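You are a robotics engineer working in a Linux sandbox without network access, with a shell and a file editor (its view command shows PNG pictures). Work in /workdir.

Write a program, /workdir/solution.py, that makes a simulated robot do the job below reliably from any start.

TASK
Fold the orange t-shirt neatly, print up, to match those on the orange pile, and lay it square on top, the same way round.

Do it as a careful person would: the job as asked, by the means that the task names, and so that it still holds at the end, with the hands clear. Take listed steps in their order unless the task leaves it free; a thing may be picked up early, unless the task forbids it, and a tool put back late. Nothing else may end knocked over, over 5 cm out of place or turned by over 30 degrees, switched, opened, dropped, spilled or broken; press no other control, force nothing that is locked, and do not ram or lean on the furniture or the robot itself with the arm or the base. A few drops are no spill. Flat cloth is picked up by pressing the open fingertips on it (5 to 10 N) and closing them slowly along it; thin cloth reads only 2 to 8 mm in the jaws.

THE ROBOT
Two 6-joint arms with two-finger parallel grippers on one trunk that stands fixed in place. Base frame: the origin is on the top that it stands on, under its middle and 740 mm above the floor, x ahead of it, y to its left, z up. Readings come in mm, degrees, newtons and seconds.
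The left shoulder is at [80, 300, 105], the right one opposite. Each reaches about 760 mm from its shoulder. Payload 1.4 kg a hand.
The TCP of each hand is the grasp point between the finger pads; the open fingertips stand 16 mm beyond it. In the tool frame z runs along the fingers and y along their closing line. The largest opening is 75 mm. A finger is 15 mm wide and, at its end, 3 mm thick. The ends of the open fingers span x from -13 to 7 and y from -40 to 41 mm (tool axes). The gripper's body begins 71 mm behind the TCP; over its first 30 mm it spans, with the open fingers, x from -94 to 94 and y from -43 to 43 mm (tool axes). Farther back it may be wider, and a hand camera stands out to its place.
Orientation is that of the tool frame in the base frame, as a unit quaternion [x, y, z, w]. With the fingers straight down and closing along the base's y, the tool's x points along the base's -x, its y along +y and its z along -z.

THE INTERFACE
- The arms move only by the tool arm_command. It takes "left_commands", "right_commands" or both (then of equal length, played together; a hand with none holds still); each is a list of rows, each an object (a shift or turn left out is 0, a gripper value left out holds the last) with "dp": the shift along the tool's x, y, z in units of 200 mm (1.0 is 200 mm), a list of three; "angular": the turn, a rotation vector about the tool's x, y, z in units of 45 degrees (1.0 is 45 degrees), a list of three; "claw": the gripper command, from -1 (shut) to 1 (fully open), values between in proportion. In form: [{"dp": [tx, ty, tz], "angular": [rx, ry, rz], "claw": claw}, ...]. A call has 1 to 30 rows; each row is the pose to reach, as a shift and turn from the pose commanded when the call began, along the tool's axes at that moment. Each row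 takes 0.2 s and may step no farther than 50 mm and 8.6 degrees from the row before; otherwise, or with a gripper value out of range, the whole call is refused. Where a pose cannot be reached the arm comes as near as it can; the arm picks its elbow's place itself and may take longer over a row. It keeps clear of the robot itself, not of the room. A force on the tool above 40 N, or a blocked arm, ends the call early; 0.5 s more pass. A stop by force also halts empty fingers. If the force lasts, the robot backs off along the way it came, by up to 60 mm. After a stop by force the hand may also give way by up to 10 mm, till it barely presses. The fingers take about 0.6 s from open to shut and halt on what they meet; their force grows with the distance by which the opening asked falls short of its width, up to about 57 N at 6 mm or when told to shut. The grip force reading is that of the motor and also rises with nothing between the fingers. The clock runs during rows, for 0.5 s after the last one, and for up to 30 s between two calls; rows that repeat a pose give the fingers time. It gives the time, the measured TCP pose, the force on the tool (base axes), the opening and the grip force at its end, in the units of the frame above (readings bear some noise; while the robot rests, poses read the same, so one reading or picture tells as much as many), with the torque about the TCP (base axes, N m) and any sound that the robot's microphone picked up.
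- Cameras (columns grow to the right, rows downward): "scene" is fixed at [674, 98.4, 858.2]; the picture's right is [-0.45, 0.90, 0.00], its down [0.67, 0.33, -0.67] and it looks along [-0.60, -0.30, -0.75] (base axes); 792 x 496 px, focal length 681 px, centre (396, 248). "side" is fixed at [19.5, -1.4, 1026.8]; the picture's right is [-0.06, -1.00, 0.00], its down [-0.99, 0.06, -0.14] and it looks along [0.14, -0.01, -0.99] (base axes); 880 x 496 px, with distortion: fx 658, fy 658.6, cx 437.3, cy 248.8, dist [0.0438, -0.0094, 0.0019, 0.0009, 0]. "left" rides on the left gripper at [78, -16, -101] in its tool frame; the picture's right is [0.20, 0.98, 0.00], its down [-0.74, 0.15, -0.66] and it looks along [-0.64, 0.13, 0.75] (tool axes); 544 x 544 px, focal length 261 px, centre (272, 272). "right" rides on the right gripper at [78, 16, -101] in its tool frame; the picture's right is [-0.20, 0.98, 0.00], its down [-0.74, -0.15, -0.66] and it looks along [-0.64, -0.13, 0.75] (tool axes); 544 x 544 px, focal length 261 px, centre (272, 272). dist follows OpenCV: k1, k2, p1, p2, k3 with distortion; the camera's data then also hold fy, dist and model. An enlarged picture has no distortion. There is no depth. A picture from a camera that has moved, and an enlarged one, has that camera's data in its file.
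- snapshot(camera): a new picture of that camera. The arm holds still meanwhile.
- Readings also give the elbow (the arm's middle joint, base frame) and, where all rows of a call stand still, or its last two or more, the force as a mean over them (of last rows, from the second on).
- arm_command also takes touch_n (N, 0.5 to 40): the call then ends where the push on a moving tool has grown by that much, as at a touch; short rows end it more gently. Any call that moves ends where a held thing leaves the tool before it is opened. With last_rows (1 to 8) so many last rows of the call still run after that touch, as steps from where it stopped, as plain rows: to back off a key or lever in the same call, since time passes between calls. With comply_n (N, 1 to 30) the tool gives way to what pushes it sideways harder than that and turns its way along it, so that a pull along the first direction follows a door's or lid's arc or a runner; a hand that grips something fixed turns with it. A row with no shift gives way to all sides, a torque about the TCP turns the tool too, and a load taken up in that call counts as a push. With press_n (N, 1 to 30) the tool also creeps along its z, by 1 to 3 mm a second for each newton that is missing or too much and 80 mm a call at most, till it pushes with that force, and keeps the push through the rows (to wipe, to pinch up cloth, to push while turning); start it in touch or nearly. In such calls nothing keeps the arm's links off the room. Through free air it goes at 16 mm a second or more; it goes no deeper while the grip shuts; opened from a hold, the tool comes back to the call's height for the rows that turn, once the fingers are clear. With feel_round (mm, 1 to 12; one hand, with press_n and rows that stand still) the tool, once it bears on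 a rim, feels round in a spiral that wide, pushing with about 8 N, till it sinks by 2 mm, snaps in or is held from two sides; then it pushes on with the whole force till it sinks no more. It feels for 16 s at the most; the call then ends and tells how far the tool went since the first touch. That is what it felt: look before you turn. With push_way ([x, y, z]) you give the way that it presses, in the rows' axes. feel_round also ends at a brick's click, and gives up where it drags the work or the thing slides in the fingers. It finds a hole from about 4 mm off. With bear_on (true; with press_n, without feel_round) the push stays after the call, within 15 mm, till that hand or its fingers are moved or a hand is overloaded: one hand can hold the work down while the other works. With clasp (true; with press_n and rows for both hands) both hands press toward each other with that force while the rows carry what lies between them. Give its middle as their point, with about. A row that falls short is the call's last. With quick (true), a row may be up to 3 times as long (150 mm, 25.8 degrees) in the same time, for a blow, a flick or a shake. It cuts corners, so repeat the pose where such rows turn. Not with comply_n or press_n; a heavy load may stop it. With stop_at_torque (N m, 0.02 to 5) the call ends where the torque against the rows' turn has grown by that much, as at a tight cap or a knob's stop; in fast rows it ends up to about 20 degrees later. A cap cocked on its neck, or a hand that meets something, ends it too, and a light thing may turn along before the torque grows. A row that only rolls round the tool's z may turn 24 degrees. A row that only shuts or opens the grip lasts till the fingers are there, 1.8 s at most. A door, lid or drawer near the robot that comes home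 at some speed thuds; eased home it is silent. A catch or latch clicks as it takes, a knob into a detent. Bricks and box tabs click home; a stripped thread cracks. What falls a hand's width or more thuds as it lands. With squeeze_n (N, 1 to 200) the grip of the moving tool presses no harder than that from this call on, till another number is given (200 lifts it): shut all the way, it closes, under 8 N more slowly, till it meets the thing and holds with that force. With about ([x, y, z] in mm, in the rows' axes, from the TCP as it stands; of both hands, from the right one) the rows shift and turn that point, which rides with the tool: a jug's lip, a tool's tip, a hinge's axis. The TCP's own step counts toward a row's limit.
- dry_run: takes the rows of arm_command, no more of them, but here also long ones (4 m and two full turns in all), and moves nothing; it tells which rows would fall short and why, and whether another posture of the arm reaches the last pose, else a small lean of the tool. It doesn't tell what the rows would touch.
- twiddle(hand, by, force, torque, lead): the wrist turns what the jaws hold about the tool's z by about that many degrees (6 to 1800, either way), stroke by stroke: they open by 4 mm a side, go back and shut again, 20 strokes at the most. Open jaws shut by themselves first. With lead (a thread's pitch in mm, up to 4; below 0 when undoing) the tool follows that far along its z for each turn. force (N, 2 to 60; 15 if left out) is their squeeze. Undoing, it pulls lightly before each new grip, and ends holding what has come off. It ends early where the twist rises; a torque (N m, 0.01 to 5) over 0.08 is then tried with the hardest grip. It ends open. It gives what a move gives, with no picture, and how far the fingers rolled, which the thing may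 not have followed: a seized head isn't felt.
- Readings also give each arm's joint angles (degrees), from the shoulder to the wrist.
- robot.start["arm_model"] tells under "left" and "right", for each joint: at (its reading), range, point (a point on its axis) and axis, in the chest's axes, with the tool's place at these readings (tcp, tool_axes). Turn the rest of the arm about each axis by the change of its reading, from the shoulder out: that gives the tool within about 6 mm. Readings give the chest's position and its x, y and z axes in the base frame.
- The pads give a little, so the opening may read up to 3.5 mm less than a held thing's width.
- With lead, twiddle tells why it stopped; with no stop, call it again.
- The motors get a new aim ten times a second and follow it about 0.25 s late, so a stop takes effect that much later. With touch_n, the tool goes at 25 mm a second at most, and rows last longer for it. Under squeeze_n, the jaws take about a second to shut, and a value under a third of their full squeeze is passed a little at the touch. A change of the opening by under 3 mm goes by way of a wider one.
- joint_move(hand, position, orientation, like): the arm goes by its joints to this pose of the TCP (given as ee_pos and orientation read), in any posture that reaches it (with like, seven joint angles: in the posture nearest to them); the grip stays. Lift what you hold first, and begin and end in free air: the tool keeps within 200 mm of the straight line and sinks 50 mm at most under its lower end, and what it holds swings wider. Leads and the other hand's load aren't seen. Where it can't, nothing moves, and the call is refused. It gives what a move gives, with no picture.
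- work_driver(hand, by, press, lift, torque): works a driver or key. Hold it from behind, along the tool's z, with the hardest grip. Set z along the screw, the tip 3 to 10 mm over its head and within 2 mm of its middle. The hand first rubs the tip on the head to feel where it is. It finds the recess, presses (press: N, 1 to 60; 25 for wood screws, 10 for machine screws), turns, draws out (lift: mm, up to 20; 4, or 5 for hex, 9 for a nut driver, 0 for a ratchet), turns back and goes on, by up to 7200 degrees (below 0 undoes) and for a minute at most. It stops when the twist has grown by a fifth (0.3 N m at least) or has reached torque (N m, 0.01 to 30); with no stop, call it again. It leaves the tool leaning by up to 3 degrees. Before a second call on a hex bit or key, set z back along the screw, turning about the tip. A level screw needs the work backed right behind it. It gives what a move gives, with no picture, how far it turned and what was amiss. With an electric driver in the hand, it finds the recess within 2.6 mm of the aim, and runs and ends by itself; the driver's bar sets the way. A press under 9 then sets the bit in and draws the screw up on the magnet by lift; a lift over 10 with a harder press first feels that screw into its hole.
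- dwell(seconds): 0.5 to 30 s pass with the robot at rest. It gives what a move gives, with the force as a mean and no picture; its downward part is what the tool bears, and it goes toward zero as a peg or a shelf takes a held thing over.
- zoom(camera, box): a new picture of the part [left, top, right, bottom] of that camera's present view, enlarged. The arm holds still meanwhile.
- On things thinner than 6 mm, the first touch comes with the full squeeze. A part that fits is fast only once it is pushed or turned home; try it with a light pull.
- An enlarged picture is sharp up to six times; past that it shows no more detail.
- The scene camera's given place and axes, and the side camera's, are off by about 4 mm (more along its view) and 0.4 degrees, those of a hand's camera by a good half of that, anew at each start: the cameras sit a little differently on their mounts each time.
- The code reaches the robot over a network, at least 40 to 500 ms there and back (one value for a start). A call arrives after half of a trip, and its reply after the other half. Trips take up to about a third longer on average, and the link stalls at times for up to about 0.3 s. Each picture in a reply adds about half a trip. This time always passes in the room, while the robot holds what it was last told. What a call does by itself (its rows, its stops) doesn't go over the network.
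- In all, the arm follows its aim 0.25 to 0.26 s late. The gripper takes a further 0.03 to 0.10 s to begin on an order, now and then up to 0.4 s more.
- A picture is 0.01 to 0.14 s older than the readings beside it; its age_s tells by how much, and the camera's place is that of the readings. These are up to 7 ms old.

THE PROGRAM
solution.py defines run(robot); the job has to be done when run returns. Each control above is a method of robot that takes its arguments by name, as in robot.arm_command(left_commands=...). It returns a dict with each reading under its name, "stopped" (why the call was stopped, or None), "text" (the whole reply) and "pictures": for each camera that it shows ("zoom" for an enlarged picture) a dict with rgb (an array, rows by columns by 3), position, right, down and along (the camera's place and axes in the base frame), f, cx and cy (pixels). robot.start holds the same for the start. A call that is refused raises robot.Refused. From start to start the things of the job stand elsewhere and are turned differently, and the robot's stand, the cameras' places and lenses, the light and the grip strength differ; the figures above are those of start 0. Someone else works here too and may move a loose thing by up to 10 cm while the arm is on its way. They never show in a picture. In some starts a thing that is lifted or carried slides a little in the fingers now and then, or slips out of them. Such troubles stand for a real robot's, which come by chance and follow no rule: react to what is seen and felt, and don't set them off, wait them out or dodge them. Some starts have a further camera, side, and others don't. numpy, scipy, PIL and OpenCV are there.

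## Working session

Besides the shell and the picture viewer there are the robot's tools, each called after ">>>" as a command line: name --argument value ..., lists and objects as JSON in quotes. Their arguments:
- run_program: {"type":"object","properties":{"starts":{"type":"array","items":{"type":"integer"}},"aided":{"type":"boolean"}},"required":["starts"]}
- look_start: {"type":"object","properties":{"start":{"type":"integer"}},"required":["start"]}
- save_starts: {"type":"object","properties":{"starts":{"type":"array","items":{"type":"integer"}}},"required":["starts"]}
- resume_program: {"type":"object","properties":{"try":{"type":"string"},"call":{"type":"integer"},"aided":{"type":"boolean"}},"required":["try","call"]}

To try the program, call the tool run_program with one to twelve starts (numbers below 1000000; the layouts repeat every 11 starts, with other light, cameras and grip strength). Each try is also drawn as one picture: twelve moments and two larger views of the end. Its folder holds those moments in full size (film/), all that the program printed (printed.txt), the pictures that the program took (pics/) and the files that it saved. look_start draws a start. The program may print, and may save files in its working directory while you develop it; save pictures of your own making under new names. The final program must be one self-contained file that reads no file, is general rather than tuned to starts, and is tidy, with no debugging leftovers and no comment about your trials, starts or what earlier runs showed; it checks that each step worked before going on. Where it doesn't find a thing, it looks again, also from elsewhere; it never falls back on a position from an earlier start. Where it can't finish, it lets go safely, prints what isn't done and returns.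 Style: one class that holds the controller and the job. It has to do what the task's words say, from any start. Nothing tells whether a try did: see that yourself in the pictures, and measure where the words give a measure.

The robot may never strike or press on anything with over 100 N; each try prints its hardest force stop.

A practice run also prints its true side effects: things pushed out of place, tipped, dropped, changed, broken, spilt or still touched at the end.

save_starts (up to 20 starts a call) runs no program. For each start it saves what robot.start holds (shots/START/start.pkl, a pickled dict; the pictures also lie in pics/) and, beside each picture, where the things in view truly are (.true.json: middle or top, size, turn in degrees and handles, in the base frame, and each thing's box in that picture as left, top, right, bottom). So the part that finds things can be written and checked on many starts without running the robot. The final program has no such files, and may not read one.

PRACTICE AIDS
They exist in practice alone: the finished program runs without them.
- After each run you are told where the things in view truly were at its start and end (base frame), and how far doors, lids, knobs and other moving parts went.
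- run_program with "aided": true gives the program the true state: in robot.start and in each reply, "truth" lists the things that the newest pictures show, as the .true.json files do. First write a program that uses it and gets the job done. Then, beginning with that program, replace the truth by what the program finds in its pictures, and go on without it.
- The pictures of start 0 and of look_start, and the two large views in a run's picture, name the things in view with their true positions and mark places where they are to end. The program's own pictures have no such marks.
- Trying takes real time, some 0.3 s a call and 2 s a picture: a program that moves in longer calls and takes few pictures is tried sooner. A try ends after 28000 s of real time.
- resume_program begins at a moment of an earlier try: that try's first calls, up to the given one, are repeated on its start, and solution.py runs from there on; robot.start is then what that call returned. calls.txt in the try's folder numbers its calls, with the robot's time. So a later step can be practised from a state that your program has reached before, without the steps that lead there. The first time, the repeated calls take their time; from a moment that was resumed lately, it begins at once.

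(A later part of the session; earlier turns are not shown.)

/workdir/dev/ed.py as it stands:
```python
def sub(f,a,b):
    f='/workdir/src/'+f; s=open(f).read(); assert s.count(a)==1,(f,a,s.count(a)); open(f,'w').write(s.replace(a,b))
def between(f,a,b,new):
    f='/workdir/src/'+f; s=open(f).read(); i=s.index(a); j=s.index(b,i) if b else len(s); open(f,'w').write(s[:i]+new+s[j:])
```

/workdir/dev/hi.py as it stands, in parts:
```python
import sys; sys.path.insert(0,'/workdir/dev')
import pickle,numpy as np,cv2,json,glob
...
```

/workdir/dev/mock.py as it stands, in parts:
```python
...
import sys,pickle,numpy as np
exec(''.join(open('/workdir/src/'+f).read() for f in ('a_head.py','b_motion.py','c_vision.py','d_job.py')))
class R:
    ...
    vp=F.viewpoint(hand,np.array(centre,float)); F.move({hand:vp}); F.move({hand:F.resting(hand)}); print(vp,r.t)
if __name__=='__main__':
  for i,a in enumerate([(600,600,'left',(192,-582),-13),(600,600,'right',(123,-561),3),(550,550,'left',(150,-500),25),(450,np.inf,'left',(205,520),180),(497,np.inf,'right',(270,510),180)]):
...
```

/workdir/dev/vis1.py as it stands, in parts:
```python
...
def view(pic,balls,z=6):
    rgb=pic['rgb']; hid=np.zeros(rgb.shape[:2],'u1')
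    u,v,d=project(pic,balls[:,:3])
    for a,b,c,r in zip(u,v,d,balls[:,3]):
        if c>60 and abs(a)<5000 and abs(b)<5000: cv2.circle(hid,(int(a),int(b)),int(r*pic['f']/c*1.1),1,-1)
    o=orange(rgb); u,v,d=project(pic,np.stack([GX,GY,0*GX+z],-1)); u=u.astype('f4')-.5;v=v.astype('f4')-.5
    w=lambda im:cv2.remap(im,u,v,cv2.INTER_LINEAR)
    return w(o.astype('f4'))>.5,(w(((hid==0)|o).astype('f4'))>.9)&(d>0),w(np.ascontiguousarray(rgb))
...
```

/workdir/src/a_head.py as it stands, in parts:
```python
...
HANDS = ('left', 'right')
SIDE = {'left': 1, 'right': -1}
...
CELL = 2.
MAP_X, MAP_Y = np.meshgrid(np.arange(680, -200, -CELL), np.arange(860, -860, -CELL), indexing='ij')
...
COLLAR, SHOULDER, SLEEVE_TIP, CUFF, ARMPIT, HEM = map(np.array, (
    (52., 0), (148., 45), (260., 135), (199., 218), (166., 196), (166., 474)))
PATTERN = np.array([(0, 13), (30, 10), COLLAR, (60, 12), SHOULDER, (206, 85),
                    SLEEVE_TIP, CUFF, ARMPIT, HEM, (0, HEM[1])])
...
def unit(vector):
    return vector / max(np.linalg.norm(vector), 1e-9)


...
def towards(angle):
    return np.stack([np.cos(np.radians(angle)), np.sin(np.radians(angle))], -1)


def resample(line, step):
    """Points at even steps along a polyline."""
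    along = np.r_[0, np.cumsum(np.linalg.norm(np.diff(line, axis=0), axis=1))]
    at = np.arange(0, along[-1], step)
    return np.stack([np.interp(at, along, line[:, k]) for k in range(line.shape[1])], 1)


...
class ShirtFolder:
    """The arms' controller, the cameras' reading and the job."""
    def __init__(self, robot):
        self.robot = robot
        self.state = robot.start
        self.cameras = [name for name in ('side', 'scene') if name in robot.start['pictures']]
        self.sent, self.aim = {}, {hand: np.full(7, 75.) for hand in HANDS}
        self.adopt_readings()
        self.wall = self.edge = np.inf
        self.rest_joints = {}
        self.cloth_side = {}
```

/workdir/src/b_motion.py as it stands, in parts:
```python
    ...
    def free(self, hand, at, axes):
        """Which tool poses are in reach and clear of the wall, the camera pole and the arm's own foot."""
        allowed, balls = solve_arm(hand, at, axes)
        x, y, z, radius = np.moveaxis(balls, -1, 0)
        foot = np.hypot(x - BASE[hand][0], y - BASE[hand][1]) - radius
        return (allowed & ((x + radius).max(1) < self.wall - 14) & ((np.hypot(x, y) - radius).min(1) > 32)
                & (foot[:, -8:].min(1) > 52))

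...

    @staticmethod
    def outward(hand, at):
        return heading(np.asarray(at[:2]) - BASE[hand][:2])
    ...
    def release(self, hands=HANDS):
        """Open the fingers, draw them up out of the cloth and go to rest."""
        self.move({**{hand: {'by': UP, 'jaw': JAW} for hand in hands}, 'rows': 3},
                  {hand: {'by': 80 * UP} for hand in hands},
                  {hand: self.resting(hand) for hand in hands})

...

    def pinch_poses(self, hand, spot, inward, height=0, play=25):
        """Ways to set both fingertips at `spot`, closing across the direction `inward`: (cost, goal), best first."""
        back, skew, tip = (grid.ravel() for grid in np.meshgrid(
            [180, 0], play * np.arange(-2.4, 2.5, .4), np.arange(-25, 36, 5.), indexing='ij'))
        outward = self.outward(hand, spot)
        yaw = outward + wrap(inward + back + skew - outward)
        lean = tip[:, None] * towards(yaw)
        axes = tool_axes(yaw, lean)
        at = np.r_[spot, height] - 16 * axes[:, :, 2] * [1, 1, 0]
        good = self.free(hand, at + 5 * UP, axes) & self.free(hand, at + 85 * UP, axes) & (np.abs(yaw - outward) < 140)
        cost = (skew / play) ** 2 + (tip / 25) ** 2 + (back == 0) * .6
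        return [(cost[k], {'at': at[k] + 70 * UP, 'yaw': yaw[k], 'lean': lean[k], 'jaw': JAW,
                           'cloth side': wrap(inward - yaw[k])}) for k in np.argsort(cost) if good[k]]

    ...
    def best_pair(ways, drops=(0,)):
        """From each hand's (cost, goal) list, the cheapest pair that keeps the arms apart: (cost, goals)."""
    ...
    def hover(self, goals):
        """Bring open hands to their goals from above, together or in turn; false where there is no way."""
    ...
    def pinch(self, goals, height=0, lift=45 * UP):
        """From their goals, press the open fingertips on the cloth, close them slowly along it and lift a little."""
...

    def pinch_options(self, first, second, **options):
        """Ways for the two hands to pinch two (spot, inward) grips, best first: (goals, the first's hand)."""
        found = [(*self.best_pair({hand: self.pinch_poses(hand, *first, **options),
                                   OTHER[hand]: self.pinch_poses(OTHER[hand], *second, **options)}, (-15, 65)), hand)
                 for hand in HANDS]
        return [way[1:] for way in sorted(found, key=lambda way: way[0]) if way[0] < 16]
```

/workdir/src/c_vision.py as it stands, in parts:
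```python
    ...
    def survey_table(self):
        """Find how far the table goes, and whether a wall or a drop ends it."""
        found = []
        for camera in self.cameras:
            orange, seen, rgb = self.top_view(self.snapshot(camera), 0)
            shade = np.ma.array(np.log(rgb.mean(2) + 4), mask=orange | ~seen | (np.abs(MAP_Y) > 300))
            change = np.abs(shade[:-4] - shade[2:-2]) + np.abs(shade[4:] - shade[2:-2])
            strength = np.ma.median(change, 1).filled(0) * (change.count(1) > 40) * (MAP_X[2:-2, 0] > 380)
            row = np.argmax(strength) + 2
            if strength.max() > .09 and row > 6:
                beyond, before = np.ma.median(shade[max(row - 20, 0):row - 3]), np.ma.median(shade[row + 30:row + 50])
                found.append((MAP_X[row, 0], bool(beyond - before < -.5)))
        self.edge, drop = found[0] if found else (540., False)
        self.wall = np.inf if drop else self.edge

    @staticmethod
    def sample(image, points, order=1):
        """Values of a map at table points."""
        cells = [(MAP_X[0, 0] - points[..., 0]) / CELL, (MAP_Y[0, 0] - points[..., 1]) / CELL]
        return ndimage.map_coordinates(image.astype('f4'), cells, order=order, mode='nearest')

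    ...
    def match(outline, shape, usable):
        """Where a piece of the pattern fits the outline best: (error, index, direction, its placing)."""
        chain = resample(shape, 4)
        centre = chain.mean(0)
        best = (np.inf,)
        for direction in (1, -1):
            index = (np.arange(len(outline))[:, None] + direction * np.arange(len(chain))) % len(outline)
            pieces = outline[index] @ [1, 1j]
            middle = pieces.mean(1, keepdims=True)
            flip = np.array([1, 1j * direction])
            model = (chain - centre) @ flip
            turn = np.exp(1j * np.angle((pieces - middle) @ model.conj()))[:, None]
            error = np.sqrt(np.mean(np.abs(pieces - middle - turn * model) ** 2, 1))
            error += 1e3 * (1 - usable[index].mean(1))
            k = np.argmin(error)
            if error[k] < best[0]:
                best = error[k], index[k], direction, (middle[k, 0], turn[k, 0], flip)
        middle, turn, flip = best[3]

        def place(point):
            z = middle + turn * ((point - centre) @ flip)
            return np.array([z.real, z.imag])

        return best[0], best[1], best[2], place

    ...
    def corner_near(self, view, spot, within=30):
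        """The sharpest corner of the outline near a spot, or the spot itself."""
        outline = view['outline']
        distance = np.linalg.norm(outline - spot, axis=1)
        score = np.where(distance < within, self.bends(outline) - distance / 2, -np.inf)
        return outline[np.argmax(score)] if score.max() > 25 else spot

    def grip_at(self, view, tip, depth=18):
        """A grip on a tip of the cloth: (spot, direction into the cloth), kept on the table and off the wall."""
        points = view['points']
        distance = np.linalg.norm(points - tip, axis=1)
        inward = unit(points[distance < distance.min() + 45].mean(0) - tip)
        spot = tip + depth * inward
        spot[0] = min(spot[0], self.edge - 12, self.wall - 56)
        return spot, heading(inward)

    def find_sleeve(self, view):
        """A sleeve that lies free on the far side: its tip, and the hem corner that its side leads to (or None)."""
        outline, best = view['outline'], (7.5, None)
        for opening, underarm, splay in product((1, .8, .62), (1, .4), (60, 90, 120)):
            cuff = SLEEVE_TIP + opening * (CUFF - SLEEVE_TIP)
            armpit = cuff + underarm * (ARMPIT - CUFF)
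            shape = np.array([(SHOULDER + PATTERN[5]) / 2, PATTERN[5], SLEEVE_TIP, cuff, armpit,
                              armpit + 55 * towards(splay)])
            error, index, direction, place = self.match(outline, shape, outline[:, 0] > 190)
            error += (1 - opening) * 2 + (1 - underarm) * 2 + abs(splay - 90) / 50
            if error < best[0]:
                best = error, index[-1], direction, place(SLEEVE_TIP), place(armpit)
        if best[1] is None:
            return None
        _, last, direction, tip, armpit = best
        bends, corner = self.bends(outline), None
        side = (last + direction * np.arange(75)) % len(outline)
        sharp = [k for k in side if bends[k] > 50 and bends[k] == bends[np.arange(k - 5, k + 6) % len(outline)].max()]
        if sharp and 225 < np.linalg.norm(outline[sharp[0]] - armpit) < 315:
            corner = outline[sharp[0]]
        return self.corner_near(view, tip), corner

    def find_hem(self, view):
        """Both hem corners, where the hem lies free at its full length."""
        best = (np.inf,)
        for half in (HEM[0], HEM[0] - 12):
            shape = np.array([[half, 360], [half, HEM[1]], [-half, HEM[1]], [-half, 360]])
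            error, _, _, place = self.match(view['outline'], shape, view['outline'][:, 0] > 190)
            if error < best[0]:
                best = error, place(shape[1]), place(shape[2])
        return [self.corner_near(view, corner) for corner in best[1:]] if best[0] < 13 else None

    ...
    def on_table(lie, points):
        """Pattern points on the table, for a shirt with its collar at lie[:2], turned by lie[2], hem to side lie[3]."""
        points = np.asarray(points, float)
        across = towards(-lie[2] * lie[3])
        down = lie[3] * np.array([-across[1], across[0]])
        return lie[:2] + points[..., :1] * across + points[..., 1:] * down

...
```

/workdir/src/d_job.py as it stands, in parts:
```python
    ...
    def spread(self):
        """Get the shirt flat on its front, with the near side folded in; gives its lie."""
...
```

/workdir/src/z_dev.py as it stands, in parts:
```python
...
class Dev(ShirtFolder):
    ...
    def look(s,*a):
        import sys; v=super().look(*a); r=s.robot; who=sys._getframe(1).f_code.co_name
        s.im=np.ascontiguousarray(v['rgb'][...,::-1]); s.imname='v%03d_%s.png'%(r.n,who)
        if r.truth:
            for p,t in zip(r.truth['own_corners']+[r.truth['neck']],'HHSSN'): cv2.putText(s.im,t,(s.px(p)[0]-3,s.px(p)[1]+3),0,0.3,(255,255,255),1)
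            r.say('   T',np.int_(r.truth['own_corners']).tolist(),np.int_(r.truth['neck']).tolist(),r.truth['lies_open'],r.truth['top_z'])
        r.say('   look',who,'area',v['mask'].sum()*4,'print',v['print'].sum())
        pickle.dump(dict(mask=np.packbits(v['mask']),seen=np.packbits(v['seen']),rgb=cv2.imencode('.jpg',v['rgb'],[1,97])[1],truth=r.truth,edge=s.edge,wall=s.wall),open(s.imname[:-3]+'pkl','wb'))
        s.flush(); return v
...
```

View /workdir/v/m.jpg

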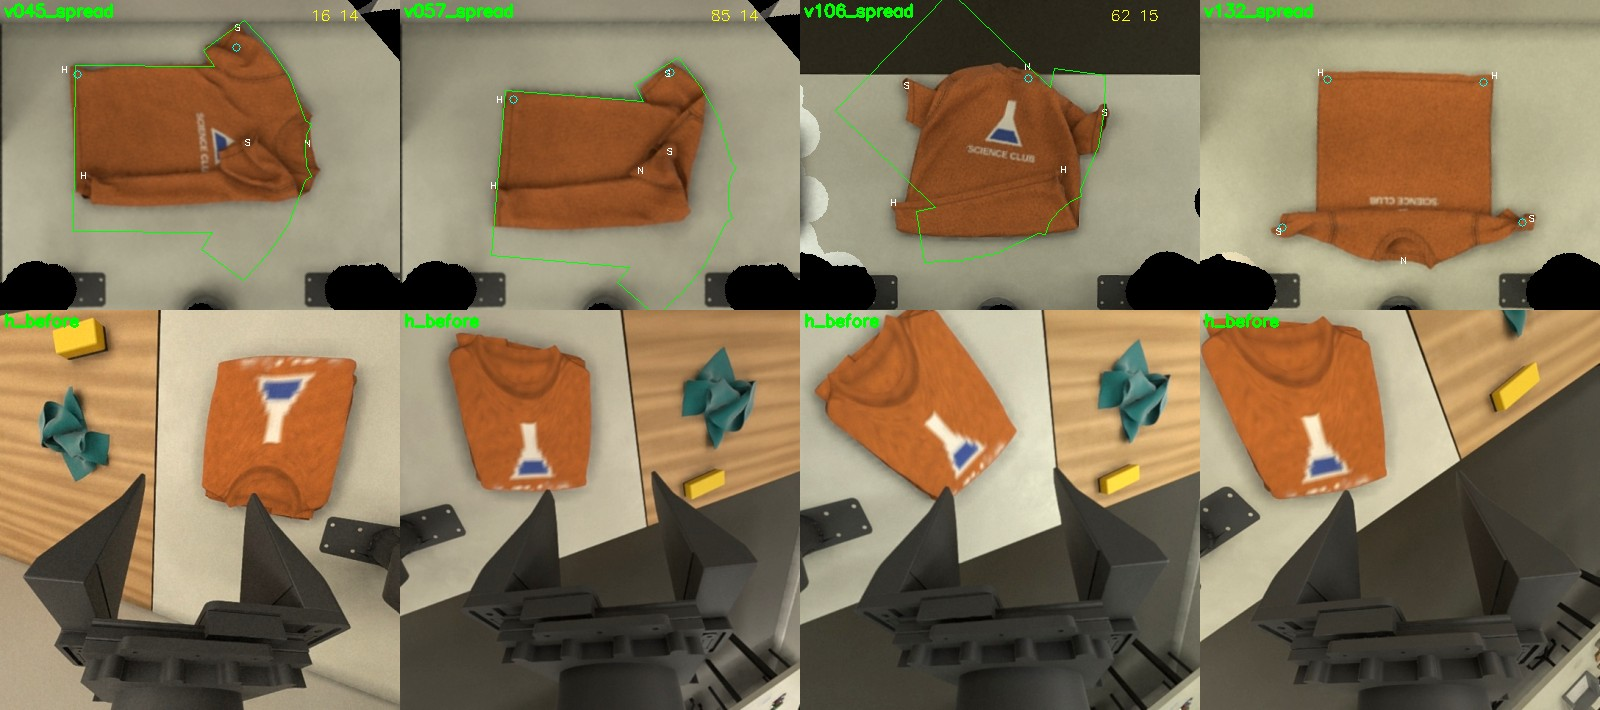

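```bash
cd /workdir; cp -r src src_v1; python3 - <<'E'
import sys; sys.path.insert(0,'/workdir/dev')
from ed import *
sub('b_motion.py',"foot[:, -8:].min(1) > 52","foot[:, -8:].min(1) > 64")
sub('b_motion.py',"height=0, play=25):","height=0, play=25, roll=110):")
sub('b_motion.py',"(np.abs(yaw - outward) < 140)","(np.abs(yaw - outward) < roll)")
sub('b_motion.py',"(tip / 25) ** 2 + (back == 0) * .6","(tip / 25) ** 2 + ((yaw - outward) / 110) ** 2")
between('b_motion.py','    def pinch_options(',None,'''    def pinch_any(self, *choices, play=25, **options):
        """Pinch by the best of some choices of {hand: (spot, inward)}; gives the one that holds, or None."""
        found = []
        for grips in choices:
            ways = {hand: self.pinch_poses(hand, *grip, play=play) for hand, grip in grips.items()}
            if len(ways) == 2:
                found.append((*self.best_pair(ways, (-15, 65)), grips))
            else:
                found += [(cost - SIDE[hand] * goal['at'][1] / 100, {hand: goal}, grips)
                          for hand in ways for cost, goal in ways[hand][:1]]
        for cost, goals, grips in sorted(found, key=lambda way: way[0]):
            if cost < 20 and self.hover(goals):
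                if self.pinch(goals, **options):
                    return grips
                self.release(list(goals))
                break
        return None

    def rolled(self, hand, at, yaw, most=103):
        """The yaw nearest to the one asked that the wrist allows here."""
        outward = self.outward(hand, at)
        return np.clip(yaw, outward - most, outward + most)

''')
between('c_vision.py','    def find_sleeve(','    def find_hem(','''    def find_sleeve(self, view):
        """A sleeve that lies free on the far side: its tip and the direction to the collar from there, or None."""
        outline, best = view['outline'], (7.5, None)
        for opening, underarm, splay in product((1, .8, .62), (1, .4), (60, 90, 120)):
            cuff = SLEEVE_TIP + opening * (CUFF - SLEEVE_TIP)
            armpit = cuff + underarm * (ARMPIT - CUFF)
            shape = np.array([(SHOULDER + PATTERN[5]) / 2, PATTERN[5], SLEEVE_TIP, cuff, armpit,
                              armpit + 55 * towards(splay)])
            error, place = self.match(outline, shape, outline[:, 0] > 190)
            error += (1 - opening) * 2 + (1 - underarm) * 2 + abs(splay - 90) / 50
            if error < best[0]:
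                best = error, (self.corner_near(view, place(SLEEVE_TIP)), place(COLLAR) - place(SLEEVE_TIP))
        return best[1]

    def find_corner(self, view, ends):
        """A free corner from which a straight edge, as long as a hem, runs to one of the held ends: (corner, hand)."""
        outline, found = view['outline'], []
        bends = self.bends(outline, 8)
        peaks = (bends > 55) & (bends == ndimage.maximum_filter1d(bends, 15, mode='wrap'))
        for k, (hand, end), way in product(np.flatnonzero(peaks), ends.items(), (1, -1)):
            corner = self.corner_near(view, outline[k], 15)
            edge = outline[(k + way * np.arange(4, 42)) % len(outline)] - corner
            along = unit(end - corner)
            stray = np.abs(edge @ [-along[1], along[0]]).mean()
            length = np.linalg.norm(end - corner)
            if corner[0] > end[0] + 90 and 170 < length < 350 and edge[-1] @ along > 130 and stray < 22:
                found.append((stray - length / 10, corner, hand))
        return min(found, key=lambda one: one[0])[1:] if found else None

''')
sub('c_vision.py',"(error, index, direction, its placing)","the error, and a function that places its points")
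sub('c_vision.py',"best = error[k], index[k], direction, (middle[k, 0], turn[k, 0], flip)\n        middle, turn, flip = best[3]","best = error[k], middle[k, 0], turn[k, 0], flip\n        error, middle, turn, flip = best")
sub('c_vision.py',"return best[0], best[1], best[2], place","return error, place")
sub('c_vision.py',"error, _, _, place = self.match(view","error, place = self.match(view")
sub('c_vision.py',"spot[0] = min(spot[0], self.edge - 12, self.wall - 56)","spot[0] = min(spot[0], self.limit)")
sub('c_vision.py',"        self.wall = np.inf if drop else self.edge","        self.wall = np.inf if drop else self.edge\n        self.limit = self.edge - (12 if drop else 56)")
sub('a_head.py',"self.wall = self.edge = np.inf","self.wall = self.edge = self.limit = np.inf\n        self.hem_side = 1")
between('c_vision.py','    @staticmethod\n    def on_table(',None,'''    def on_table(self, lie, points):
        """Pattern points on the table, for a shirt with its collar at lie[:2] and its hem towards lie[2]."""
        points = np.asarray(points, float)
        return lie[:2] + points[..., :1] * self.hem_side * towards(lie[2] - 90) + points[..., 1:] * towards(lie[2])

    def in_pattern(self, lie, points):
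        """Table points as (across, down) of a shirt that lies so."""
        return (points - lie[:2]) @ (self.on_table(lie, np.eye(2)) - lie[:2]).T

    def fit_pattern(self, view, down, whole):
        """Fit the pattern, whole or without its near side, to a shirt with its hem roughly towards `down`.

        Gives the lie, how much the shirt is shorter than the pattern, and the misfit of the body and of the sleeves.
        """
        rim = resample(np.vstack([PATTERN[::-1] * [-1, 1], PATTERN[1:]]), 6)
        rim = rim[whole | (rim[:, 0] > -75)]
        mask = view['mask']
        distance = CELL * (ndimage.distance_transform_edt(~mask) - ndimage.distance_transform_edt(mask))
        clear = ndimage.binary_erosion(view['seen'], iterations=4) & (MAP_X < self.edge - 8)
        sleeve = (np.abs(rim[:, 0]) > 150) & (rim[:, 1] < 235)
        lie = np.array([0., 0, down])
        across, along = self.in_pattern(lie, view['points']).T
        side = np.percentile(across[along > along.max() - 180], 98)
        fit = np.r_[self.on_table(lie, [side - HEM[0], along.max() - HEM[1] + 10]), down, 10]

        def laid(fit):
            return self.on_table(fit, rim - np.outer(rim[:, 1] > 260, [0, fit[3]]))

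        for scale in (30, 12, 5):
            used = self.sample(clear, laid(fit), 0) > 0
            if used.sum() < 60:
                return fit[:3], 0, np.inf, np.inf
            fit = optimize.least_squares(
                lambda fit: np.r_[self.sample(distance, laid(fit)[used]) * np.where(sleeve[used], .4, 1), fit[3] / 8],
                fit, loss='cauchy', f_scale=scale, x_scale=[1, 1, .2, 1]).x
        error = np.abs(self.sample(distance, laid(fit)))
        return fit[:3], fit[3], np.percentile(error[used & ~sleeve], 95), np.percentile(np.r_[0, error[used & sleeve]], 90)

''')
E
cat > /tmp/t6.py <<'E'
import pickle,glob,sys
src=''.join(open('/workdir/src/'+f).read() for f in ('a_head.py','b_motion.py','c_vision.py')); exec(src)
px=lambda p:(int((860-p[1])/2),int((680-p[0])/2))
def load(f):
    s=pickle.load(open(f,'rb')); F=ShirtFolder.__new__(ShirtFolder); F.edge=s['edge']; F.wall=s['wall']; F.hem_side=1; F.limit=min(F.edge-12,F.wall-56)
    un=lambda a:np.unpackbits(a)[:MAP_X.size].reshape(MAP_X.shape)>0
    mask=un(s['mask']); b=max(cv2.findContours(mask.astype('u1'),cv2.RETR_EXTERNAL,cv2.CHAIN_APPROX_NONE)[0],key=len)[:,0]; b=np.c_[MAP_X[b[:,1],0],MAP_Y[0,b[:,0]]]
    v=dict(mask=mask,outline=resample(ndimage.gaussian_filter1d(b,1.2,axis=0,mode='wrap'),4),points=np.c_[MAP_X[mask],MAP_Y[mask]],seen=un(s['seen']),rgb=cv2.imdecode(s['rgb'],1))
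    return F,v,s['truth']
if __name__=='__main__':
  ims=[]
  for f in sorted(glob.glob('/workdir/runs/011_start*/v*spread.pkl'),key=lambda f:(int(f.split('start')[1].split('/')[0]),f)):
    n=int(f.split('/v')[1][:3]); L=open(f.rsplit('/',1)[0]+'/log.txt').read()
    if '#%d lay_across/release'%(n-2) not in L: continue
    F,v,T=load(f); im=np.ascontiguousarray(v['rgb'][...,::-1]); P=v['points']
    l=[l for l in L.split('\n') if l.startswith('#%d spread/lay_across'%(n-3))][0]
    import re; ends={h:np.array(eval(re.search(' '+h[0]+r'(\[.*?\])',l).group(1))[:2],float) for h in HANDS}
    for p,t in zip(T['own_corners']+[T['neck']],'HHSSN'): cv2.putText(im,t,(px(p)[0]-4,px(p)[1]+4),0,0.45,(255,255,255),1)
    r=F.find_sleeve(v); h=F.find_hem(v); c=F.find_corner(v,ends)
    if r: cv2.circle(im,px(r[0]),9,(255,255,0),2); cv2.line(im,px(r[0]),px(r[0]+r[1]/3),(255,255,0),1)
    for p in (h or []): cv2.circle(im,px(p),9,(255,0,255),2)
    if c: cv2.circle(im,px(c[0]),13,(0,255,0),2); cv2.line(im,px(c[0]),px(ends[c[1]]),(0,255,0),1)
    im=im[80:290,260:600].copy(); cv2.putText(im,'%s %d'%(f.split('start')[1][:-11],ends['left'][1]-ends['right'][1]),(3,15),0,.6,(0,255,255),1); ims.append(im)
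  while len(ims)%7: ims.append(0*im)
  cv2.imwrite('/workdir/v/m.jpg',cv2.resize(np.vstack([np.hstack(ims[i:i+7]) for i in range(0,len(ims),7)]),None,fx=.75,fy=.75,interpolation=cv2.INTER_AREA))
E
python3 /tmp/t6.py
```

```text
(no output)
```

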